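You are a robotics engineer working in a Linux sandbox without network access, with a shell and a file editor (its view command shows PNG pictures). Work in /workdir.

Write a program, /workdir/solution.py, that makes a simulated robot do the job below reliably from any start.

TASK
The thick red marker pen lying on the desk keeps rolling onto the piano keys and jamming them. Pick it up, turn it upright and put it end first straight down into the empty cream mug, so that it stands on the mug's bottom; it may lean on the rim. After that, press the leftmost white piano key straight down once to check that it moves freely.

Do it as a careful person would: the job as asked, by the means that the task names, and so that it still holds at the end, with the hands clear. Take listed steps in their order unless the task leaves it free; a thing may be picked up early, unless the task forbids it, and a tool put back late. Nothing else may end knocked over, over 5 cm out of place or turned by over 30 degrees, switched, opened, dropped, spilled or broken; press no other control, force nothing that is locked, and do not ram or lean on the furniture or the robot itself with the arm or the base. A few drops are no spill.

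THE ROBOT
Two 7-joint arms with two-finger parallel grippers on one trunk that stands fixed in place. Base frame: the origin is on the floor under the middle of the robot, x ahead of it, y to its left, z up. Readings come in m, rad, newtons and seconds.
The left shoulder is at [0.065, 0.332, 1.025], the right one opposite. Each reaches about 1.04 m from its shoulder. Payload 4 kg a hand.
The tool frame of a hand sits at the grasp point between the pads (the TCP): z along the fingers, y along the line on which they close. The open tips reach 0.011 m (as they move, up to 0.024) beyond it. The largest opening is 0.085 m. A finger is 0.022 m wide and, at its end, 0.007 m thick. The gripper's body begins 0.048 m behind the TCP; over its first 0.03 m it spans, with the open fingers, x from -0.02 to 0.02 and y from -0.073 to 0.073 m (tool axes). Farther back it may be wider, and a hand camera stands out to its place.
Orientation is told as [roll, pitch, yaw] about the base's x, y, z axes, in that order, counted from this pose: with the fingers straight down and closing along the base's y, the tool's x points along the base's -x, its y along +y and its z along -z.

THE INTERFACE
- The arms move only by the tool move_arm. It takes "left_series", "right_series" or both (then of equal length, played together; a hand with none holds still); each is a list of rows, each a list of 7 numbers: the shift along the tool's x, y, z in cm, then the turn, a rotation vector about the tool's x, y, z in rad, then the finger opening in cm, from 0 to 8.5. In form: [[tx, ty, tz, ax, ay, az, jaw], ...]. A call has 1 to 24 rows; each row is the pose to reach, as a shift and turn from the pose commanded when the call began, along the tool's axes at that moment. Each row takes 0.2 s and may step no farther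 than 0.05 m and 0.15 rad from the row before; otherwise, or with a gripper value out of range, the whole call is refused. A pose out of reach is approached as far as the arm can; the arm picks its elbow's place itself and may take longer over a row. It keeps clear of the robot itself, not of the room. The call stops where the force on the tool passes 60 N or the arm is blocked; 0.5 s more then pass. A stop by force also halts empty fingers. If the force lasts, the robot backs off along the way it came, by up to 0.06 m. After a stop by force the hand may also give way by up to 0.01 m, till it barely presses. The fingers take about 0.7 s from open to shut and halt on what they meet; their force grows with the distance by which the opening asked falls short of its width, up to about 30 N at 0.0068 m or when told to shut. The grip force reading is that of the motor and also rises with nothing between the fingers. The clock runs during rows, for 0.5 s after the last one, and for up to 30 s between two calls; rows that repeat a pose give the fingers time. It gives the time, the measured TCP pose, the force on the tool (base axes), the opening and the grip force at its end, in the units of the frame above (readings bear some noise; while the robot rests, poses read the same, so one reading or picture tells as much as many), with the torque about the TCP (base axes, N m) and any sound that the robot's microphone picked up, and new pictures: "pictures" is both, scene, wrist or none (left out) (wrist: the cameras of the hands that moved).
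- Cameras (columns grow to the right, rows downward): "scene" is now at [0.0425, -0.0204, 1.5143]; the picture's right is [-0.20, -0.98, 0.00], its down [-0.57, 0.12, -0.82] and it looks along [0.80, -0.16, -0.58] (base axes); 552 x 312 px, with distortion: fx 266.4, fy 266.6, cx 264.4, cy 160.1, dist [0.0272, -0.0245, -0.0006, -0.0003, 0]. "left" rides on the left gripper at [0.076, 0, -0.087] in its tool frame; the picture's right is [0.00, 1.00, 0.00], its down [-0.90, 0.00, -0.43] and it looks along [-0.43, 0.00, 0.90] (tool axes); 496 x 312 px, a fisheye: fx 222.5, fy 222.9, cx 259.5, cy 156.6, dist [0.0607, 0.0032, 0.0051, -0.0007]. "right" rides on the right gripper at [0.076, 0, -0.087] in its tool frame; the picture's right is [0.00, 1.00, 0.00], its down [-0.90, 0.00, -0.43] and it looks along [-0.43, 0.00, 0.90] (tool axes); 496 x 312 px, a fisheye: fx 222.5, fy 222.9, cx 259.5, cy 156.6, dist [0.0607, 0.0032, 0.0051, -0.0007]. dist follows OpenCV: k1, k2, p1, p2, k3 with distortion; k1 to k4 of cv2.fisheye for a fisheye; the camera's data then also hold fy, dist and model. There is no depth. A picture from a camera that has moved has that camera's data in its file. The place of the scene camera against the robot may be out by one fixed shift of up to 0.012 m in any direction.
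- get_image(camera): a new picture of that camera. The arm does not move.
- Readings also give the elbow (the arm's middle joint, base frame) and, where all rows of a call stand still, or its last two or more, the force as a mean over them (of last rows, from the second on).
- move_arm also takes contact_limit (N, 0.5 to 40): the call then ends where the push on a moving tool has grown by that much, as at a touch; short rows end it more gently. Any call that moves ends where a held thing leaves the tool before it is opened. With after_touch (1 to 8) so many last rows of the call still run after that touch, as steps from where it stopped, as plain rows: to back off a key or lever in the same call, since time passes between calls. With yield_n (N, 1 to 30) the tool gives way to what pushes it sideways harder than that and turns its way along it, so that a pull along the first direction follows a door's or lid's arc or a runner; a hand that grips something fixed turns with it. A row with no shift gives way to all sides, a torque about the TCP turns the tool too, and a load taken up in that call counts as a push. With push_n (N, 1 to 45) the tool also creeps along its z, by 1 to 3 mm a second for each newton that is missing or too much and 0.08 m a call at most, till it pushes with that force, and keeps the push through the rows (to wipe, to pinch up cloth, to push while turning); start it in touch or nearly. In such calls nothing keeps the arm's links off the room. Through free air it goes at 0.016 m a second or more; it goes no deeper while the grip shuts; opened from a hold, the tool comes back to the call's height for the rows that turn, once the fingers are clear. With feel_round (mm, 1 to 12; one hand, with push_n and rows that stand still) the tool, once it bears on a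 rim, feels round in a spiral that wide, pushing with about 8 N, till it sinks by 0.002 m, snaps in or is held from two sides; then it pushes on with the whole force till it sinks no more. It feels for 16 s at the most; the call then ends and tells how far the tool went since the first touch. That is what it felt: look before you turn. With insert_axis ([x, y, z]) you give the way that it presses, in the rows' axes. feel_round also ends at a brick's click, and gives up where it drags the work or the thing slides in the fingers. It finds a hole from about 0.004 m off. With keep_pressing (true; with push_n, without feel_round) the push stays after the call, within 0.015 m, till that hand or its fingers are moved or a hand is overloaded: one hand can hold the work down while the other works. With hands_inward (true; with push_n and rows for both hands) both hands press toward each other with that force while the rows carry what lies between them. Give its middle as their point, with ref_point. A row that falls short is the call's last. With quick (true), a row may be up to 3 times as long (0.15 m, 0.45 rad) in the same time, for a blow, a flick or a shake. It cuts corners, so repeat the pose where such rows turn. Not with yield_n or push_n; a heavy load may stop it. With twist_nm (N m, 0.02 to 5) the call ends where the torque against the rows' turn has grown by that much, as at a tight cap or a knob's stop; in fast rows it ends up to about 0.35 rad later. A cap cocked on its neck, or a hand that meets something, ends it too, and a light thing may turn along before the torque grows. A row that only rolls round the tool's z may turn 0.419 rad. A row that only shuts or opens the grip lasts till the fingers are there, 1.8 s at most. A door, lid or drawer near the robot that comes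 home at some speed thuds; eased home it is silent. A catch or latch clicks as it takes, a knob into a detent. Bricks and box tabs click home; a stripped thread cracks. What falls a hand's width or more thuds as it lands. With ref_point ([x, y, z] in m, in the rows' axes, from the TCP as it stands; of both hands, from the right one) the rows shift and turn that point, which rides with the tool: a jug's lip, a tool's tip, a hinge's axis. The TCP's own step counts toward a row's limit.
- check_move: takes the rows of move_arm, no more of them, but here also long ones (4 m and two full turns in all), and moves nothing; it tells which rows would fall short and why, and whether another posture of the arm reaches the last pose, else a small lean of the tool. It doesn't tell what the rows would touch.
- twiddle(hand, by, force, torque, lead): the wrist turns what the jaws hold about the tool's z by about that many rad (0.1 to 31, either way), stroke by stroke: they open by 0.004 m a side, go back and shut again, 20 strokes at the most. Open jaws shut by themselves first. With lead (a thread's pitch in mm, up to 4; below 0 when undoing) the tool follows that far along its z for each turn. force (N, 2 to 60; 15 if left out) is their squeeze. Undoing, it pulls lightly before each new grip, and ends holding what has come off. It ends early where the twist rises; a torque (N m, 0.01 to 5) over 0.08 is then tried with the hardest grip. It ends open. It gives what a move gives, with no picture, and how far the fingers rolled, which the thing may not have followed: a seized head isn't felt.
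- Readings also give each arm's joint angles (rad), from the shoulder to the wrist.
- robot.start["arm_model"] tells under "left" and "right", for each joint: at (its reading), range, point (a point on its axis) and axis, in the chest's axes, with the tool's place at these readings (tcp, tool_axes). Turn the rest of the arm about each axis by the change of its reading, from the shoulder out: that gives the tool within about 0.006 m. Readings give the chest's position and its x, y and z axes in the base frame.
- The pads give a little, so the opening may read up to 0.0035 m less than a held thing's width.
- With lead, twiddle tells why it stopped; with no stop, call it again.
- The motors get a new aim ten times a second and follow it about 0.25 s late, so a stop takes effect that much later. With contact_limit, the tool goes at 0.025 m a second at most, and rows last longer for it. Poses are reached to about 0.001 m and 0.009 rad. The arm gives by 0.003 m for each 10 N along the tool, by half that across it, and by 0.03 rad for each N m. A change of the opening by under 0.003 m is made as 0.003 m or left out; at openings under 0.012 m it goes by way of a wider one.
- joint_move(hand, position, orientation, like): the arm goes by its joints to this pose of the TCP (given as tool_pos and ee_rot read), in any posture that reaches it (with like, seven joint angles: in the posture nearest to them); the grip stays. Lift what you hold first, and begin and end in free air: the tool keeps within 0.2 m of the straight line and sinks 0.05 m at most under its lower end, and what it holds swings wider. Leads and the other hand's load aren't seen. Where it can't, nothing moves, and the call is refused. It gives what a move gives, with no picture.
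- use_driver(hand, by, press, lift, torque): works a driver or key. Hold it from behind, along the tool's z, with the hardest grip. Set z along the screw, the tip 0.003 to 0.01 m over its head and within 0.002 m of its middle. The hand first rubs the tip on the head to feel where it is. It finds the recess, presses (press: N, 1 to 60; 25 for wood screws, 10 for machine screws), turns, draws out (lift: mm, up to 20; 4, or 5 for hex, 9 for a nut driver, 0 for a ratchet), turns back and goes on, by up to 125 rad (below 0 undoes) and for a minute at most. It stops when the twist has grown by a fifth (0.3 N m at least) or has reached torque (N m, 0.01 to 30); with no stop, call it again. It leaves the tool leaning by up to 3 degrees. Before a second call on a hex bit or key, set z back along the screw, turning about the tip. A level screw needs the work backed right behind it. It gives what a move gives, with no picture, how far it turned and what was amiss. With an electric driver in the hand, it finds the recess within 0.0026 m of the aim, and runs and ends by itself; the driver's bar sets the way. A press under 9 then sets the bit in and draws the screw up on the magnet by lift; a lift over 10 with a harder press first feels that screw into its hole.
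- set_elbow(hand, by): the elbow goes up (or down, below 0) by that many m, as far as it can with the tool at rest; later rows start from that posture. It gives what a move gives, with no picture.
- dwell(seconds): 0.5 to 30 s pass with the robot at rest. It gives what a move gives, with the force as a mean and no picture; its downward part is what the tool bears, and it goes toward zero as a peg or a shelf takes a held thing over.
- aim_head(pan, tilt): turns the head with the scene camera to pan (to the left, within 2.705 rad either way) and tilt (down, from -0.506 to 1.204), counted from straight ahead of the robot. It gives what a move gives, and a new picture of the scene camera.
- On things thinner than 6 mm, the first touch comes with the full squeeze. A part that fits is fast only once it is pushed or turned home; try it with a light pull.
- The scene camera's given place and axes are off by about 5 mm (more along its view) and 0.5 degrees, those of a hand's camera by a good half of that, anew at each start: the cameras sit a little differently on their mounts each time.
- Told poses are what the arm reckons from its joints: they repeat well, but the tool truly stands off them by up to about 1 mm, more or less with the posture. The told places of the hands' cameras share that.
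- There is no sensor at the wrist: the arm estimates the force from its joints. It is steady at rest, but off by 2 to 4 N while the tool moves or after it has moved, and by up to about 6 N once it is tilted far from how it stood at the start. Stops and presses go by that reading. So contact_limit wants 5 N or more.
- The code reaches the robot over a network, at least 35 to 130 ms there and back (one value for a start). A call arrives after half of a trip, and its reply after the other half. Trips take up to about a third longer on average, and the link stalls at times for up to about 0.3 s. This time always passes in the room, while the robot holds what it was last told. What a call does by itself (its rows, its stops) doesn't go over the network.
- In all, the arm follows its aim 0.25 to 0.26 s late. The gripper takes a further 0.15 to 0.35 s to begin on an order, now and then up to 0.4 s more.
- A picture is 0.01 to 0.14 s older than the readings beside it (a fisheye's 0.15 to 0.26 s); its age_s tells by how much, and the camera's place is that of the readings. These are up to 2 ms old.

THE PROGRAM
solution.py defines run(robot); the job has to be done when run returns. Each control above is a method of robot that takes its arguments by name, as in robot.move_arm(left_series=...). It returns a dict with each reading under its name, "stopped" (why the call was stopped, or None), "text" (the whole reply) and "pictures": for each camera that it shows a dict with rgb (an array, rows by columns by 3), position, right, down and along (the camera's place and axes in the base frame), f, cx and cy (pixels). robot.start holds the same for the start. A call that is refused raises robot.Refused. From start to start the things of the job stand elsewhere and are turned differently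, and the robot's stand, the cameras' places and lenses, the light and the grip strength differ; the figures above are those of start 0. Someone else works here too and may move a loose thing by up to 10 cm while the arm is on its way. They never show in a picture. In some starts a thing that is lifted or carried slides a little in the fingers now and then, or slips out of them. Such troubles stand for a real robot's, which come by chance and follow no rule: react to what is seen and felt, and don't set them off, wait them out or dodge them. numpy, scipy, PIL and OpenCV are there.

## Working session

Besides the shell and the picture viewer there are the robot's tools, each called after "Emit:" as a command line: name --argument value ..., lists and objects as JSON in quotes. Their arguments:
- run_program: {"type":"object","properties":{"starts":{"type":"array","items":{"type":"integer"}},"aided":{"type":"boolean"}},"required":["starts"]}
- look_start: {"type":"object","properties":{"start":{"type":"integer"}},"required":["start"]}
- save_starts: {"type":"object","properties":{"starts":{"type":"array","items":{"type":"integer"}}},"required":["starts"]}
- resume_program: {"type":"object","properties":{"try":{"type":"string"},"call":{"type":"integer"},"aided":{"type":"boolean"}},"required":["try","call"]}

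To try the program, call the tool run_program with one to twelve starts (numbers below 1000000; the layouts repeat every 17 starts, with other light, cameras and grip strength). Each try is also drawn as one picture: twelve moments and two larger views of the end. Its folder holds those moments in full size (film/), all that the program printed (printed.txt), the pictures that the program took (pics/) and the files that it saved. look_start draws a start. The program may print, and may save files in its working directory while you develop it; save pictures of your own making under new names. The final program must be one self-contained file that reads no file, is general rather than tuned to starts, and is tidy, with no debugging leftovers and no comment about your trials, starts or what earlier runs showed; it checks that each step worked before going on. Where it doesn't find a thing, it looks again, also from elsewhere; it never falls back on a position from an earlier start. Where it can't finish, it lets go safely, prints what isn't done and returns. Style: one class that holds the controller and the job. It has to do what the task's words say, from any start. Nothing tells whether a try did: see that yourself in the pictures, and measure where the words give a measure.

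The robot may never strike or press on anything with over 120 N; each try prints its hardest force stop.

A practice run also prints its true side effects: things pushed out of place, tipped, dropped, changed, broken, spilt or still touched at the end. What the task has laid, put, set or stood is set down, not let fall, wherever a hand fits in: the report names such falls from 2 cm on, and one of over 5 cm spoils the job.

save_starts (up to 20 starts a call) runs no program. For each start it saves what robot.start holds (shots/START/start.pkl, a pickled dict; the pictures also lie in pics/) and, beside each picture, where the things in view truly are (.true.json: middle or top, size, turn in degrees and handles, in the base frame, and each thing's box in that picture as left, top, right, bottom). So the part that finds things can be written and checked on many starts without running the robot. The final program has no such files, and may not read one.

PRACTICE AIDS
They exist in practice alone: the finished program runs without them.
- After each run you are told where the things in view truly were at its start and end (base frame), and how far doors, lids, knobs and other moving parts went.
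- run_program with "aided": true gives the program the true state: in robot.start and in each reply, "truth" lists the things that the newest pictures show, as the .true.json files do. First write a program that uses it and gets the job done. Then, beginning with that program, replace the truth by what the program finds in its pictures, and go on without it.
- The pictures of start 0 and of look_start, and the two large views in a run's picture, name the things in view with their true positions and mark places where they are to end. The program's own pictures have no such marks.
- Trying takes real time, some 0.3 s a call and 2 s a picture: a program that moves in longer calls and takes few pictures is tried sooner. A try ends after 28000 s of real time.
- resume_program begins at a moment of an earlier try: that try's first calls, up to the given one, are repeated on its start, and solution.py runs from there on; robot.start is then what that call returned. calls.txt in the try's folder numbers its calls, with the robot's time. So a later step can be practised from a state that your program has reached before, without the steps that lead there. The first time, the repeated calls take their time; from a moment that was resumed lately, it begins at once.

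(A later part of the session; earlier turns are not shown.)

```bash
cd /workdir/dev; wc -l *.py; cat final.py
```

```text
   85 aided.py
   30 ctl.py
   15 data.py
  353 final.py
   45 lib.py
   15 mont.py
  115 motion.py
    9 t_plan.py
   28 t_vis.py
  695 total
"""Stand the red marker pen in the cream mug, then press the leftmost white piano key once.

The left hand takes the pen near one end, turns it upright low over the desk and lowers it into
the mug until it feels the bottom. The right hand's camera watches, then that hand presses the key.
Things are found by fitting models of their shape and colour to the pictures. Lengths are in m.
"""
import itertools

import cv2
import numpy as np
from scipy.ndimage import map_coordinates
from scipy.optimize import least_squares
from scipy.spatial.transform import Rotation

UP = np.array([0.0, 0.0, 1.0])
FLAT = np.array([1.0, 1.0, 0.0])
FINGERS_DOWN = np.diag([-1.0, 1.0, -1.0])
CAMERAS = ("left", "scene", "right")

WRIST_TO_TCP = 0.31
ARM_REACH = 0.725
PAD_HALF_WIDTH = 0.011
JAW_OPEN, JAW_AROUND_PEN = 0.085, 0.042

# Along the pen from its middle toward the cap: a red tail, a white barrel, the red cap.
PEN_END, PEN_RADIUS = 0.0675, 0.009
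BARREL_FROM, BARREL_TO = -0.0605, 0.0175
GRASP_FROM_END = 0.03

MUG_RADIUS, MUG_HEIGHT, MUG_FLOOR = 0.04, 0.096, 0.0065
HANDLE_ARC = np.array([[0.06, 0.083], [0.07, 0.068], [0.071, 0.048], [0.059, 0.028]])

# From the front left corner of a keyboard that begins with a C.
KEY_PITCH, KEY_FREE_LENGTH = 0.0235, 0.048
BLACK_KEYS = np.array([0.0208, 0.0488, 0.0908, 0.1168, 0.1438])

DESK_HEIGHTS = (0.8, 0.9, 1.0)
PEN_MATCH, MUG_MATCH, KEYS_MATCH = 0.45, 0.5, 0.4


class Setback(Exception):
    """A step did not work; its message says what was seen or felt."""


def unit(v):
    v = np.asarray(v, float)
    return v / (np.linalg.norm(v, axis=-1, keepdims=True) + 1e-12)


def norm(v):
    return np.linalg.norm(v, axis=-1)


def dot(a, b):
    return (a * b).sum(-1, keepdims=True)


def heading(yaw):
    return np.stack([np.cos(yaw), np.sin(yaw), np.zeros_like(yaw)], -1)


def turn(vector):
    return Rotation.from_rotvec(vector).as_matrix()


def rotvec(matrix):
    return Rotation.from_matrix(matrix).as_rotvec()


def tool_axes(z, x_hint):
    z = unit(z)
    x = unit(x_hint - z * (x_hint @ z))
    return np.column_stack([x, np.cross(z, x), z])


def tip_reach(opening):
    """How far the fingertips, which swing on links, stand beyond the TCP."""
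    return np.sqrt(0.0575 ** 2 - (opening / 2 - 0.0055) ** 2) - 0.033


def grid(*values):
    return np.stack(np.meshgrid(*values, indexing="ij"), -1).reshape(-1, len(values))


def climb(score, start, steps, halvings=4):
    """Pattern search for the top of a score that takes many parameter rows at once."""
    moves = np.array(list(itertools.product((0, -1, 1), repeat=len(start)))) * steps
    best = np.array(start, float)
    for _ in range(60):
        values = score(best + moves)
        pick = int(values.argmax())
        best = best + moves[pick]
        if pick == 0:
            moves, halvings = moves / 2, halvings - 1
            if halvings < 0:
                break
    return best, float(values[pick])


def prepare(picture):
    """Add layers of redness and paleness; differences in them do not depend on the exposure."""
    smooth = cv2.GaussianBlur(np.asarray(picture["rgb"], np.float32), (0, 0), 0.6)
    r, g, b = np.moveaxis(np.log(smooth + 8), -1, 0)
    return dict(picture, eye=np.array(picture["position"], float),
                axes=np.array([picture["right"], picture["down"], picture["along"]], float),
                red=np.minimum(r - 2 * g + b, r - b), pale=(g + b) / 2)


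def project(view, points):
    x, y, z = np.moveaxis((points - view["eye"]) @ view["axes"].T, -1, 0)
    k = view["dist"]
    if view["model"] == "fisheye":
        r = np.hypot(x, y) + 1e-9
        angle = np.arctan2(r, z)
        gain = angle * np.polyval([k[3], k[2], k[1], k[0], 1], angle ** 2) / r
        u, v = x * gain, y * gain
    else:
        x, y = x / np.maximum(z, 1e-3), y / np.maximum(z, 1e-3)
        r2 = np.minimum(x * x + y * y, 2.0)
        gain = np.polyval([k[4], k[1], k[0], 1], r2)
        u = x * gain + 2 * k[2] * x * y + k[3] * (r2 + 2 * x * x)
        v = y * gain + 2 * k[3] * x * y + k[2] * (r2 + 2 * y * y)
    return view["f"] * u + view["cx"], view["fy"] * v + view["cy"]


def rays(view, pixels):
    lens = np.array([[view["f"], 0, view["cx"]], [0, view["fy"], view["cy"]], [0, 0, 1.0]])
    undistort = cv2.fisheye.undistortPoints if view["model"] == "fisheye" else cv2.undistortPoints
    flat = undistort(np.asarray(pixels, float).reshape(-1, 1, 2), lens, np.array(view["dist"], float))
    return unit(np.column_stack([flat.reshape(-1, 2), np.ones(len(flat))]) @ view["axes"])


def sample(view, layer, points):
    u, v = project(view, points)
    return map_coordinates(view[layer], [v, u], order=1, mode="nearest")


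def contrast(view, layer, inside, outside, full):
    """By how much a layer is higher inside than outside, from -0.5 to nearly 1 at `full`."""
    step = sample(view, layer, inside) - sample(view, layer, outside)
    return np.maximum(np.tanh(step / full), -0.5)


def slide_to_height(view, points, z):
    """Move points along their lines of sight to a height."""
    sight = points - view["eye"]
    return view["eye"] + sight * ((z - view["eye"][2]) / sight[..., 2])[..., None]


def pen_match(view, middle, axis):
    """How well pens with these middles and axes (toward the cap) explain the picture."""
    def stations(along, radius=PEN_RADIUS):
        centre = middle[:, None] + axis[:, None] * np.asarray(along)[:, None]
        sight = unit(view["eye"] - centre)
        side = unit(np.cross(axis[:, None], sight))
        blur = np.maximum(0.0015, 1.2 * norm(view["eye"] - centre)[..., None] / view["f"])
        return centre, radius * np.cross(side, axis[:, None]), side, np.cross(sight, side), sight, blur

    def flanks(layer, along, full):
        centre, front, side, _, _, blur = stations(along)
        inner = np.maximum(1 - blur / PEN_RADIUS, 0.2)
        surface = centre + front * np.sqrt(1 - inner ** 2)
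        left, right = (contrast(view, layer, surface + way * side * inner * PEN_RADIUS,
                                centre + way * side * (PEN_RADIUS + 1.3 * blur), full).mean(1)
                       for way in (1, -1))
        return (left + right + np.minimum(left, right)) / 3

    def border(layer, along, way, full, is_end=False):
        centre, front, _, ahead, sight, blur = stations([along])
        if is_end:
            front = -0.85 * front * np.sign(dot(sight, axis[:, None]) * along)
        step = way * blur * ahead
        return contrast(view, layer, centre + front + step, centre + front - step, full)[:, 0]

    cap = flanks("red", np.linspace(BARREL_TO + 0.004, PEN_END - 0.006, 7), 0.5)
    barrel = flanks("pale", np.linspace(BARREL_FROM + 0.004, BARREL_TO - 0.004, 10), 0.8)
    borders = (border("red", BARREL_TO, 1, 0.6) + border("pale", BARREL_TO, -1, 0.9)
               + border("pale", BARREL_FROM, 1, 0.9) + border("red", PEN_END, -1, 0.6, True)
               + border("red", -PEN_END, 1, 0.6, True)) / 5
    return (cap + barrel + np.minimum(cap, barrel) + 1.5 * borders) / 4.5


def mug_match(view, feet, margin):
    """How well the pale outline of mugs standing at these places explains the picture."""
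    toward = unit((view["eye"] - feet) * FLAT)[:, None]
    side = np.cross(UP, toward)
    angle = np.linspace(-1.3, 1.3, 9)[:, None]
    near = toward * np.cos(angle) + side * np.sin(angle)
    wall = np.linspace(0.015, MUG_HEIGHT - 0.005, 7)[:, None] * UP
    parts = ((near * (MUG_RADIUS - 0.003) + 0.002 * UP, near - UP),
             (-near * MUG_RADIUS + MUG_HEIGHT * UP, UP - near),
             (side * MUG_RADIUS + wall, side), (wall - side * MUG_RADIUS, -side))
    edges = []
    for offset, outward in parts:
        edge = feet[:, None] + offset
        sight = unit(view["eye"] - edge)
        step = margin * unit(outward - sight * dot(outward, sight))
        edges.append(contrast(view, "pale", edge - step, edge + step, 0.9).mean(1))
    body = sample(view, "pale", feet[:, None] + toward * MUG_RADIUS + wall[:5])
    return np.mean(edges, 0) - 0.5 * body.std(1)


def key_points(corners, yaws, back, right):
    """A mesh of points on the keys, `back` from their fronts and `right` of their left end."""
    away = heading(yaws)[:, None]
    mesh = grid(back, right)
    return corners[:, None] + away * mesh[:, :1] + np.cross(away, UP) * mesh[:, 1:]


def band_match(view, corners, yaws):
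    """How well a long white band with its front left corner here explains the picture."""
    def step(inside, outside):
        return contrast(view, "pale", key_points(corners, yaws, *inside),
                        key_points(corners, yaws, *outside), 0.9).mean(1)

    length = np.linspace(0.012, 0.25, 11)
    front = step(([0.004, 0.035], length), ([-0.015, -0.025], length))
    end = step(([0.01, 0.035], [0.004, 0.012, 0.035]), ([0.01, 0.035], [-0.004, -0.012, -0.035]))
    black = step(([0.035], BLACK_KEYS), ([0.065], BLACK_KEYS))
    return (front + end + black + 2 * np.minimum(front, end)) / 5


def keys_match(view, corners, yaws):
    """How well the single keys, with their gaps and the black keys, explain a close picture."""
    def step(inside, outside, full):
        return contrast(view, "pale", key_points(corners, yaws, *inside),
                        key_points(corners, yaws, *outside), full).mean(1)

    back = np.linspace(0.006, 0.04, 4)
    gaps = KEY_PITCH * np.arange(1, 8)
    lines = sum(step((back, gaps + way), (back, gaps), 0.25) for way in (-0.004, 0.004)) / 2
    end = step((back, [0.002]), (back, [-0.001]), 0.9)
    black = sum(step(([KEY_FREE_LENGTH - gap], BLACK_KEYS), ([KEY_FREE_LENGTH + gap], BLACK_KEYS), 1.2)
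                for gap in (0.0015, 0.005)) / 2
    return (lines + end + black) / 3


def fit_lying_pen(view, desk):
    """The best match of a pen lying at about the desk's height: (match, middle, axis)."""
    _, _, stats, centroids = cv2.connectedComponentsWithStats((view["red"] > 0.3).astype(np.uint8))
    areas = stats[1:, cv2.CC_STAT_AREA]
    blobs = [i + 1 for i in np.argsort(-areas)[:10] if areas[i] >= 4]
    level = desk + PEN_RADIUS

    def poses(rows):
        flat = np.column_stack([rows[:, :2], np.full(len(rows), level)])
        return slide_to_height(view, flat, level + rows[:, 3]), heading(rows[:, 2])

    def score(rows):
        return pen_match(view, *poses(rows)) - 20 * rows[:, 3] ** 2

    best, found = (0.0, None, None), []
    for ray in rays(view, centroids[blobs]) if blobs else []:
        if ray[2] < -0.15:
            cap = slide_to_height(view, view["eye"] + ray, level)
            yaw, back = grid(np.radians(np.arange(0, 360, 4.0)), [0.035, 0.043, 0.051]).T
            rows = np.column_stack([(cap - heading(yaw) * back[:, None])[:, :2], yaw, 0 * yaw])
            values = score(rows)
            found.append((values.max(), rows[values.argmax()]))
    for _, row in sorted(found, key=lambda item: -item[0])[:3]:
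        row, match = climb(score, row, [0.003, 0.003, 0.04, 0.004])
        if match > best[0]:
            best = (match, *(part[0] for part in poses(row[None])))
    return best


def fit_mug(view, heights):
    """The best match of a mug standing at one of these heights: (match, middle of its foot)."""
    best = (0.0, None)
    for z in heights:
        feet = grid(np.arange(0.35, 1.2, 0.012), np.arange(-0.4, 0.6, 0.012), [z])
        values = mug_match(view, feet, 0.009)
        for _ in range(3):
            seed = feet[values.argmax()]
            values[norm(feet - seed) < 0.06] = -1
            margin = max(0.003, 1.5 * norm(seed - view["eye"]) / view["f"])
            foot, match = climb(lambda rows: mug_match(view, np.insert(rows, 2, z, 1), margin),
                                seed[:2], [0.005, 0.005])
            if match > best[0]:
                best = (match, np.append(foot, z))
    return best


def fit_handle(sightings):
    """The direction in which the mug's handle looks pale from every side."""
    ways = heading(np.radians(np.arange(0, 360, 6.0)))
    arcs = ways[:, None] * HANDLE_ARC[:, :1] + UP * HANDLE_ARC[:, 1:]
    votes = np.zeros(len(ways))
    for view, foot in sightings:
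        pale = sample(view, "pale", foot + arcs)
        dark, body = np.percentile(pale, 15), sample(view, "pale", foot + UP * 0.05 + 0 * ways[:1])
        votes += np.clip((pale - dark) / np.maximum(0.7 * (body - dark), 0.2), 0, 1).mean(1)
    return ways[votes.argmax()]


def fit_band(view, z):
    """The best match of the row of white keys at a height: (match, front left corner, yaw)."""
    def score(rows):
        return band_match(view, np.insert(rows[:, :2], 2, z, 1), rows[:, 2])

    rows = grid(np.arange(0.25, 0.8, 0.012), np.arange(-0.45, 0.3, 0.008), [-0.2, -0.1, 0, 0.1, 0.2])
    row, match = climb(score, rows[score(rows).argmax()], [0.005, 0.004, 0.04])
    return match, np.append(row[:2], z), row[2]


def fit_keys(view, corner, yaw, height_range):
    """Refine the keys' corner in a close picture; their pitch tells the height."""
    def corners(rows):
        return slide_to_height(view, corner + np.insert(rows[:, :2], 2, 0, 1), corner[2] + rows[:, 3])

    def score(rows):
        return keys_match(view, corners(rows), yaw + rows[:, 2])

    rows = grid(np.arange(-0.008, 0.0121, 0.004), np.arange(-0.005, 0.0051, 0.001), [-0.03, 0, 0.03],
                np.arange(-height_range, height_range + 0.001, 0.003))
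    row, match = climb(score, rows[score(rows).argmax()], [0.002, 0.0006, 0.015, 0.002])
    return match, corners(row[None])[0], yaw + row[2]


def fit_held_pen(view, tcp, axes, cap_way):
    """The pen between the pads: (match, its middle, the way to its free end), in tool axes."""
    def poses(rows):
        slide, depth, pitch = rows.T
        free = np.column_stack([-np.cos(pitch), 0 * pitch, np.sin(pitch)])
        return UP * depth[:, None] + free * slide[:, None], free

    def score(rows):
        middle, free = poses(rows)
        return pen_match(view, tcp + middle @ axes.T, cap_way * free @ axes.T)

    rows = grid(np.arange(0.01, 0.07, 0.004), np.arange(0.004, 0.033, 0.004), np.arange(-0.3, 1.3, 0.04))
    fits = [climb(score, rows[i], [0.002, 0.002, 0.02]) for i in np.argsort(-score(rows))[:4]]
    row, match = max(fits, key=lambda fit: fit[1])
    return (match, *(part[0] for part in poses(row[None])))


def seam_offset(view, tcp, axes):
    """How far sideways the camera shows the seam of the shut pads, which truly is at the TCP."""
    offsets = np.arange(-0.005, 0.0051, 0.0001)
    line = grid([PAD_HALF_WIDTH], offsets, np.linspace(-0.008, 0.018, 12)).reshape(len(offsets), -1, 3)
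    seam = tcp + line @ axes.T
    match = np.minimum(*(contrast(view, "pale", seam + way * axes[:, 1], seam, 1.0).mean(1)
                         for way in (-0.0025, 0.0025)))
    return offsets[match.argmax()] if match.max() > 0.08 else 0.0


def meet(lines):
    """The point nearest to lines of sight (eye, point), and its largest distance from one."""
    across = [np.eye(3) - np.outer(unit(p - eye), unit(p - eye)) for eye, p in lines]
    weights = [1 / norm(p - eye) ** 2 for eye, p in lines]
    point = np.linalg.solve(sum(w * a for w, a in zip(weights, across)),
                            sum(w * a @ eye for w, a, (eye, _) in zip(weights, across, lines)))
    return point, max(norm(a @ (point - eye)) for a, (eye, _) in zip(across, lines))
```

```bash
cd /workdir/dev; cat motion.py; cat aided.py
```

```text
import numpy as np, pickle, time, json
from scipy.spatial.transform import Rotation
from scipy.optimize import least_squares
UP=np.array([0.,0,1]); DOWN_AXES=np.diag([-1.,1,-1])
PEN_LENGTH,PEN_RADIUS=.135,.009
MUG_RADIUS,MUG_HEIGHT,MUG_FLOOR=.039,.095,.0065
HOLD=.03
def unit(v): v=np.asarray(v,float); return v/np.linalg.norm(v)
def turn(v): return Rotation.from_rotvec(v).as_matrix()
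def rotvec(m): return Rotation.from_matrix(m).as_rotvec()
def axes(z,x):
    z=unit(z); x=unit(np.asarray(x,float)-z*np.dot(x,z)); return np.c_[x,np.cross(z,x),z]
def tip_reach(w): return .011+np.sqrt(.0575**2-(w/2-.0055)**2)-.044
CAM=np.array([.076,0,-.087]); CAMR=turn([0,-np.arcsin(.43),0])
def view(eye,at,up=UP):
    R=axes(np.subtract(at,eye),up)@CAMR.T
    return np.asarray(eye)-R@CAM,R
class M:
    def __init__(s,robot):
        s.robot=robot; s.now=dict(robot.start); s.jaw=dict(left=.085,right=.085); s.log=[dict(robot.start,tag='start')]
        s.model=robot.start['arm_model']; s.chest=np.array(robot.start['chest position'])
    def take(s,r,tag='',h='left'):
        s.now.update(r); s.log.append(dict(r,tag=tag,state={k:v for k,v in s.now.items() if k not in('pictures','text','truth')}))
        if 'time' in r and 1: print(f"{len(s.log)-1} {tag} t={r['time']} p={r[h+'_tool_pos']} F={r[h+'_wrist_force']} w={r[h+'_grip_width']} g={r[h+'_grasp_force']} q={r[h+'_joint angles']} stop={r['stopped']}",[l for l in r['text'].split('\n') if not l.startswith(('left_','right_','time','chest','head')) and 'joints allow' not in l])
        return r
    def pose(s,h): return np.array(s.now[h+'_tool_pos']),Rotation.from_euler('xyz',s.now[h+'_ee_rot']).as_matrix()@DOWN_AXES
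    def q(s,h): return np.array(s.now[h+'_joint angles'])
    def chain(s,h,q):
        m=s.model[h]; R=np.eye(3); t=s.chest.copy(); P=[];A=[]
        ax=np.array(m['axis']); ax/=np.linalg.norm(ax,axis=1)[:,None]
        for a,p,Q in zip(ax,np.array(m['point']),turn(ax*(q-m['at'])[:,None])):
            P.append(R@p+t);A.append(R@a); t=t+R@(p-Q@p); R=R@Q
        return R@m['tcp']+t,R@np.array(m['tool_axes']).T,np.array(P),np.array(A)
    def ik(s,h,p,R,seed=None):
        lo,hi=np.array(s.model[h]['range']).T; lo=lo+[.15,.15,.15,.35,.15,.1,.15]; hi=hi-[.15,.15,.15,.1,.15,.1,.15]
        sh=s.chain(h,s.q(h))[2][1]; az=np.arctan2(*(p-sh)[1::-1])*s.model[h]['axis'][0][2]
        W=np.array([0,0,.02,0,.004,0,.002])
        def f(q):
            a,B,_,_=s.chain(h,q); return np.r_[10*(a-p),3*rotvec(B@R.T),W*q]
        def J(q):
            a,B,P,A=s.chain(h,q); return np.vstack([10*np.cross(A,a-P).T,3*A.T,np.diag(W)])
        best=None
        for q0 in ([seed] if seed is not None else [[az,.5,0,1.3,0,.8,r] for r in (0,-2.3,2.3)]):
            r=least_squares(f,np.clip(q0,lo+1e-3,hi-1e-3),J,bounds=(lo,hi),max_nfev=40)
            if np.linalg.norm(r.fun[:6])<.015 and abs(r.x[2])<1.2 and (best is None or r.cost<best.cost): best=r
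        return None if best is None else best.x
    def play(s,h,poses,tag='',**kw):
        while poses:
            p0,R0=s.pose(h); part,poses=poses[:24],poses[24:]
            rows=[[*map(float,100*R0.T@(p-p0)),*map(float,rotvec(R0.T@R)),100*s.jaw[h]] for p,R in part]
            r=s.take(s.robot.move_arm(**{h+'_series':rows},**kw),tag,h)
            if r['stopped']: break
        return r
    def line(s,h,p,R=None,step=.03,tag='',jaw=None,**kw):
        p0,R0=s.pose(h); R=R0 if R is None else R; w=rotvec(R@R0.T)
        if jaw is not None: s.jaw[h]=jaw
        n=int(max(1,np.ceil(np.linalg.norm(p-p0)/step),np.ceil(np.linalg.norm(w)/.12)))
        return s.play(h,[(p0+(p-p0)*k/n,turn(w*k/n)@R0) for k in range(1,n+1)],tag,**kw)
    def swing(s,h,p,R,q=None,tag=''):
        q=s.ik(h,p,R) if q is None else q
        print('   want',q.round(2))
        return s.take(s.robot.joint_move(hand=h,position=[*map(float,p)],orientation=[*map(float,Rotation.from_matrix(R@DOWN_AXES).as_euler('xyz'))],like=[*map(float,q)]),tag,h)
    def grip(s,h,w,tag=''):
        s.jaw[h]=w
        return s.take(s.robot.move_arm(**{h+'_series':[[0,0,0,0,0,0,100*w]]*2}),tag,h)
    def pic(s,c,tag=''): return s.take(s.robot.get_image(camera=c),tag)
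    def dump(s): pickle.dump(s.log,open('log.pkl','wb'))
    def body(s,w):
        t=tip_reach(w); b=[]
        for y in (-1,1):
            for x in (-1,1):
                b+=[(.008*x,y*(w/2+.004),t-.004,.004),(.006*x,y*(w/2+.007),t-.022,.008),(.009*x,y*(w/2+.024),t-.051,.009),(.009*x,y*(w/4+.043),t/2-.061,.009),(.009*x,y*.06,-.075,.009)]
            b+=[(.06,.03*y,-.155,.025)]
        b+=[(.08,0,-.097,.032)]+[(0,0,z,.045) for z in np.arange(-.095,-.32,-.04)]
        return np.array(b)
    def clearance(s,p,R,w,mug,hd):
        b=s.body(w); P=p+b[:,:3]@R.T; out=1
        for c,r in ((mug,MUG_RADIUS),(mug+hd*.045,.015),(mug+hd*.065,.015)):
            d=np.linalg.norm(P[:,:2]-c[:2],axis=1)-r; z=P[:,2]-mug[2]-MUG_HEIGHT
            out=min(out,(np.where(z>0,np.hypot(np.maximum(d,0),z),d)-b[:,3]).min())
        return out
    def grasp_pose(s,c,u,a,b,w):
        # u: toward the free end
        z=turn(u*b)@(-UP*np.cos(a)+u*np.sin(a)); R=axes(z,-u)
        g=c-u*(PEN_LENGTH/2-HOLD)
        low=max((R@[x,y*(PEN_RADIUS+.007),0])@-UP for x in(-.011,.011) for y in(-1,1))
        d=(PEN_RADIUS-.0015-low)/(-z[2])
        return g-z*(tip_reach(2*PEN_RADIUS)-d),R
    def place_axes(s,mug,a):
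        sh=s.chain('left',s.q('left'))[2][1]; o=unit((mug-sh)*[1,1,0])
        return axes(o*np.cos(a)-UP*np.sin(a),UP)
    def plan(s,c,u0,mug,hd):
        C=[]; sh=s.chain('left',s.q('left'))[2][1]; left=np.cross(UP,unit((c-sh)*[1,1,0]))
        for a in np.radians([0,10,15,20,25,30,38]):
            Rp=s.place_axes(mug,a)
            if s.ik('left',mug+UP*.235,Rp) is None: continue
            for u in (u0,-u0):
                for b in np.radians([0,-8,8,-16,16]):
                    p,R=s.grasp_pose(c,u,a,b,.04)
                    cl=min(s.clearance(p-R[:,2]*k,R,.045,mug,hd) for k in(0,.03,.06,.09))
                    reach=np.linalg.norm(p+UP*.03-R[:,2]*.31-sh)
                    cost=abs(a-.35)*2+abs(b)*6+max(0,.03-cl)*150+max(0,-R[:,2]@left)*3+max(0,reach-.66)*20
                    if cl>.002 and reach<.73: C.append((cost,a,b,u,p,R,cl,reach))
        for cost,a,b,u,p,R,cl,reach in sorted(C,key=lambda c:c[0]):
            q=s.ik('left',p,R)
            if q is None: continue
            qh=s.ik('left',p-R[:,2]*.09,R,q)
            if qh is None: continue
            print(f'plan cost {cost:.2f} a {np.degrees(a):.0f} b {np.degrees(b):.0f} u {u.round(2)} clear {cl:.3f} reach {reach:.3f} q {q.round(2)} qh {qh.round(2)}')
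            return a,b,u,p,R,qh
def mug_truth(t):
    y=np.radians(t['yaw']); hd=np.array([np.cos(y),np.sin(y),0])
    return np.array([*t['centre'][:2],t['foot_top_z'][0]])-hd*.019,hd
def pen_truth(t):
    y=np.radians(t['yaw']); return np.array(t['centre']),np.array([np.cos(y),np.sin(y),0])
from motion import *
class A(M):
    def truth(s):
        T={}
        for r in s.log:
            for t in r.get('truth') or []: T[t['name']]=t
        return T
    def show(s):
        T=s.truth(); print('     pen',T['marker pen']['centre'],T['marker pen']['yaw'],T['marker pen']['tilt'],T['marker pen']['foot_top_z'],'mug',T['mug']['centre'])
    def pics(s,cs,tag):
        for c in cs: s.pic(c,tag)
        s.show()
    def arc(s,h,p,R,q,tag=''):
        q0=s.q(h); p0,R0=s.pose(h); n=40
        P=[s.chain(h,q0+(q-q0)*k/n)[:2] for k in range(n+1)]
        print('   arc z',np.round([a[0][2] for a in P[::5]],3))
        n=int(np.abs(q-q0).sum()/.15)+2
        P=[(p0+(p-p0)*k/n,s.chain(h,q0+(q-q0)*k/n)[1]) for k in range(1,n)]+[(p,R)]
        print('   want',q.round(2))
        return s.play(h,P,tag)
    def ready(s):
        s.swing('left',np.array([.45,.34,1.2]),axes([.92,-.16,-.36],UP),tag='ready')
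    def job(s):
        s.ready()
        s.swing('right',*view((.42,-.33,1.35),(.75,.17,.95)),tag='readyR')
        s.take(s.robot.aim_head(pan=.1,tilt=.7),'survey')
        s.pics(['left','right'],'survey')
        for attempt in range(4):
            if s.pick() and s.place(): break
            s.jaw['left']=.085; s.line('left',s.pose('left')[0]*[1,1,0]+UP*1.17,tag='up'); s.ready(); s.pics(['left','right','scene'],'survey')
        s.key()
        s.pics(['left','scene'],'end')
    def pick(s):
        for k in range(3):
            T=s.truth(); mug,hd=mug_truth(T['mug']); c,u=pen_truth(T['marker pen'])
            a,b,u,p,R,qh=s.plan(c,u,mug,hd)
            s.swing('left',p-R[:,2]*.09,R,qh,tag='pre')
            s.pics(['left','scene'],'pre')
            if np.linalg.norm(s.truth()['marker pen']['centre']-c)<.005: break
        s.a=a
        s.line('left',p-R[:,2]*.03,R,jaw=.05,tag='near',step=.02); s.pics(['left'],'near')
        if np.linalg.norm(s.truth()['marker pen']['centre']-c)>.005: return False
        s.line('left',p+UP*.006,R,step=.01,tag='low',jaw=.04)
        r=s.line('left',p-UP*.012,R,step=.0012,tag='touch',contact_limit=7)
        print('   touch at',(s.pose('left')[0]-p).round(4))
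        s.line('left',p,R,tag='back'); s.pics(['left'],'at')
        s.grip('left',0,'close'); s.pics(['left'],'closed')
        r=s.line('left',p+UP*.04,R,step=.01,tag='lift'); s.pics(['left'],'lift')
        r=s.line('left',p+UP*.13,R,step=.02,tag='lift2'); s.pics(['left','scene'],'lift2')
        s.tipoff=R.T@(c+u*PEN_LENGTH/2-p)
        return s.now['left_grip_width']>.008
    def place(s):
        mug,hd=mug_truth(s.truth()['mug']); R=s.place_axes(mug,s.a); o=unit(R[:,2]*[1,1,0])
        p=mug+UP*(MUG_HEIGHT+.03)-R@s.tipoff
        s.line('right',*view((.6,-.2,1.3),mug+UP*.1),tag='watch')
        p1=p-o*.1
        r=s.arc('left',p1,R,s.ik('left',p1,R),tag='carry'); s.pics(['left','right','scene'],'carried')
        if s.now['left_grip_width']<.008: return False
        for k in range(3):
            mug,hd=mug_truth(s.truth()['mug']); p=mug+UP*(MUG_HEIGHT+.02)-R@s.tipoff
            s.line('left',p,R,step=.02,tag='hover'); s.pics(['left','right','scene'],'hover')
            if s.now['left_grip_width']<.008: return False
            if np.linalg.norm(mug_truth(s.truth()['mug'])[0]-mug)<.005: break
        p=mug+UP*MUG_FLOOR-R@s.tipoff
        s.line('left',p+UP*.02,R,step=.005,tag='in',contact_limit=8); s.pics(['right'],'in')
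        s.line('left',p-UP*.015,R,step=.0015,tag='bottom',contact_limit=7); print('   bottom at',(s.pose('left')[0]-p).round(4)); s.pics(['right'],'bottom')
        s.line('left',p+UP*.001,R,tag='ease')
        s.grip('left',.05,'open'); s.pics(['right','left'],'open')
        s.line('left',p-R[:,2]*.03+UP*.05,R,step=.01,tag='out')
        s.line('left',p-R[:,2]*.2+UP*.05,R,tag='out',jaw=.085); s.pics(['right','left','scene'],'out')
        s.ready()
        return True
    def key(s):
        k=np.array(s.truth()['bottom c piano key']['handles'][0])-[.007,0,0]; R=DOWN_AXES; h='right'
        s.jaw[h]=0
        s.swing(h,k+[0,0,.24],R,tag='key'); s.line(h,k+[.0,0,.2],R,tag='key'); s.pic(h,'key')
        s.line(h,k+[.025,-.03,.11],R,tag='key'); s.pic(h,'key')
        s.line(h,k+[0,0,.045],R,tag='key',step=.02); s.pic(h,'keylow')
        s.line(h,k+[0,0,.024-.02],R,tag='press',step=.0018,contact_limit=6); s.pic(h,'pressed'); print('   tip',s.pose(h)[0][2]-.0242, s.truth()['bottom c piano key']['now'],s.truth()['bottom d piano key']['now'])
        s.line(h,k+[0,0,.045],R,tag='keyup',step=.01); s.pic(h,'keyup')
        s.line(h,k+[-.05,0,.25],R,tag='keyup')
def run(robot):
    a=A(robot)
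    try: a.job()
    finally: a.dump()
```

```bash
cd /workdir/dev; cat lib.py data.py mont.py t_vis.py; cat ../solution.py; ls ../runs ../shots
```

```text
import json,pickle,numpy as np,cv2
class Cam:
    def __init__(s,p):
        s.rgb=p.get('rgb'); s.o=np.array(p['position'],float)
        s.R=np.array([p['right'],p['down'],p['along']],float)
        s.K=np.array([[p['f'],0,p['cx']],[0,p.get('fy',p['f']),p['cy']],[0,0,1.]])
        s.d=np.array(p['dist'],float); s.fish=p['model']=='fisheye'
    def px(s,P):
        P=np.asarray(P,float); q=(P-s.o)@s.R.T
        x,y,z=q[...,0],q[...,1],q[...,2]
        if s.fish:
            r=np.hypot(x,y)+1e-12; t=np.arctan2(r,z); k=s.d
            td=t*(1+k[0]*t**2+k[1]*t**4+k[2]*t**6+k[3]*t**8)
            u,v=x/r*td,y/r*td
        else:
            z=np.maximum(z,1e-3); x,y=x/z,y/z; r2=np.minimum(x*x+y*y,2); k=s.d
            g=1+k[0]*r2+k[1]*r2**2+k[4]*r2**3
            u=x*g+2*k[2]*x*y+k[3]*(r2+2*x*x); v=y*g+k[2]*(r2+2*y*y)+2*k[3]*x*y
        return np.stack([u*s.K[0,0]+s.K[0,2],v*s.K[1,1]+s.K[1,2]],-1)
    def ray(s,uv):
        a=np.asarray(uv,float).reshape(-1,1,2)
        n=(cv2.fisheye.undistortPoints(a,s.K,s.d) if s.fish else cv2.undistortPoints(a,s.K,s.d)).reshape(-1,2)
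        d=np.c_[n,np.ones(len(n))]@s.R; d/=np.linalg.norm(d,axis=1)[:,None]
        return d.reshape(np.shape(uv)[:-1]+(3,))
    def on(s,uv,z):
        d=s.ray(uv); return s.o+d*((z-s.o[2])/d[...,2])[...,None]
    def ortho(s,z,x0,x1,y0,y1,r):
        X,Y=np.meshgrid(np.arange(x1,x0,-r),np.arange(y1,y0,-r),indexing='ij')
        uv=s.px(np.stack([X,Y,X*0+z],-1)).astype(np.float32)
        return cv2.remap(s.rgb,uv[...,0],uv[...,1],cv2.INTER_CUBIC)
def tri(cs,uvs):
    A=np.zeros((3,3));b=np.zeros(3)
    for c,uv in zip(cs,uvs):
        d=c.ray(uv);M=np.eye(3)-np.outer(d,d);A+=M;b+=M@c.o
    return np.linalg.solve(A,b)
def start(s): return pickle.load(open(f'/workdir/shots/{s}/start.pkl','rb'))
def truth(s):
    th={}
    for c in ['scene','left','right']:
        for t in json.load(open(f'/workdir/shots/{s}/pics/000_{c}.true.json'))['things']: th[t['name']]=t
    return th
def load(path):
    p=json.load(open(path[:-4]+'.json')); p['rgb']=cv2.imread(path)[...,::-1].copy(); return p
def gam(im,g=.6): return (255*(im/255.)**g).astype(np.uint8)
def save(n,im,f=1): cv2.imwrite('/workdir/pics/'+n,cv2.resize(im,None,fx=f,fy=f,interpolation=cv2.INTER_CUBIC)[...,::-1])
from lib import *
import glob
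def frames(pat='00[45]*'):
    """every logged picture with the truth that came with it"""
    for f in sorted(glob.glob(f'/workdir/runs/{pat}/log.pkl')):
        T={}
        for i,r in enumerate(pickle.load(open(f,'rb'))):
            for t in r.get('truth') or []: T[t['name']]=t
            for c,p in (r.get('pictures') or {}).items():
                yield dict(run=f.split('/')[-2],i=i,tag=r['tag'],cam=c,pic=p,T=dict(T),state=r.get('state',r))
def mug_truth(t):
    y=np.radians(t['yaw']); hd=np.array([np.cos(y),np.sin(y),0])
    return np.array([*t['centre'][:2],t['foot_top_z'][0]])-hd*.019,hd
def pen_truth(t):
    y=np.radians(t['yaw']); return np.array([*t['centre'][:2],.939]),np.array([np.cos(y),np.sin(y),0])
from lib import *
import sys,glob
def logs(run): return pickle.load(open(glob.glob(f'/workdir/runs/{run}/log.pkl')[0],'rb'))
def mont(ims,n,name='z.png'):
    ims=list(ims)
    while len(ims)%n: ims.append(ims[0]*0)
    save(name,np.vstack([np.hstack(ims[i:i+n]) for i in range(0,len(ims),n)]))
if __name__=='__main__':
    L=logs(sys.argv[1]); tags=sys.argv[2].split(','); ims=[]
    for i,r in enumerate(L):
        for c,p in (r.get('pictures') or {}).items():
            if r['tag'] in tags or r['tag']+':'+c in tags or str(i) in tags:
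                im=gam(p['rgb'],.7); w=im.shape[1]; im=np.ascontiguousarray(im[:,(w-496)//2:(w+496)//2])
                ims.append(cv2.putText(im,f"{i} {r['tag']} {c}",(5,20),0,.6,(0,255,0),2))
    mont(ims,int(sys.argv[3]) if len(sys.argv)>3 else 3)
from data import *
import final as F, time, sys, collections
np.set_printoptions(precision=1,suppress=True,linewidth=200)
what=sys.argv[1]; pat=sys.argv[2] if len(sys.argv)>2 else '00[45]*'
S=collections.defaultdict(list)
for f in frames(pat):
    if 'marker pen' not in f['T']: continue
    v=F.prepare(f['pic']); T=f['T']; key=(f['tag'],f['cam']); id=f"{f['run']}:{f['i']}"
    if what=='pen' and f['tag'] in('survey','pre','near','at','start'):
        c,u=pen_truth(T['marker pen']); m,p,a=F.fit_lying_pen(v,.93)
        if p is None: S[key].append((id,0,[999]*5)); continue
        n=np.cross([0,0,1],u); S[key].append((id,m,[1e3*(p-c)@u,1e3*(p-c)@n,1e3*(p-c)[2],np.degrees(np.arctan2(a@n,a@u)),0]))
    if what=='mug' and f['tag'] in('survey','pre','lift2','carried','hover','bottom','in','out','start'):
        c,hd=mug_truth(T['mug']); m,p=F.fit_mug(v,[.93])
        S[key].append((id,m,[*(1e3*(p-c)[:2]),0,0,0] if p is not None else [999]*5))
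    if what=='held' and f['cam']=='left' and f['tag'] in('closed','lift','lift2','carried','hover'):
        st=f['state']; p=np.array(st['left_tool_pos']); R=F.Rotation.from_euler('xyz',st['left_ee_rot']).as_matrix()@F.FINGERS_DOWN
        fits=[F.fit_held_pen(v,p,R,w) for w in(1,-1)]; m,mid,fr=max(fits,key=lambda a:a[0])
        c=R.T@(np.array(T['marker pen']['centre'])-p)
        want=R.T@([0,0,-1] if f['tag'] in('carried','hover') else F.unit(-R[:,0]*F.FLAT))
        S[key].append((id+(' empty' if st['left_grip_width']<.005 else ''),m,[1e3*(mid-c)@fr,1e3*(mid-c)@np.cross([0,1,0],fr),np.degrees(np.arcsin(fr[2])-np.arcsin(want[2])),min(a[0] for a in fits)*10,0]))
for k,L in S.items():
    m=np.array([a[1] for a in L]); e=np.array([a[2] for a in L]); ok=np.abs(e[:,:3]).max(1)<25
    if ok.any(): print(k,len(L),'good',ok.sum(),'match %.2f..%.2f med %.2f'%(m[ok].min(),m[ok].max(),np.median(m[ok])),'mean',e[ok].mean(0)[:4],'max',np.abs(e[ok]).max(0)[:4],'| wrong: max match %.2f'%(m[~ok].max() if (~ok).any() else 0))
    else: print(k,len(L),'none good; max match %.2f'%m.max())
    if '-v' in sys.argv:
        for a,o in zip(L,ok):
            if (not o and a[1]>.35) or (o and a[1]<.5): print('      ',a[0],round(a[1],2),np.array(a[2]))
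import sys,contextlib
sys.path.insert(0,'/workdir/dev')
import aided
def run(robot):
    with open('out.txt','w') as f, contextlib.redirect_stdout(f): aided.run(robot)
../runs:
002_start1
003_start14
004_start0
005_start1
005_start13
005_start15
005_start2
005_start3
005_start4
005_start5
005_start6

../shots:
0
1
10
11
12
13
14
15
16
2
3
4
5
6
7
8
9
```

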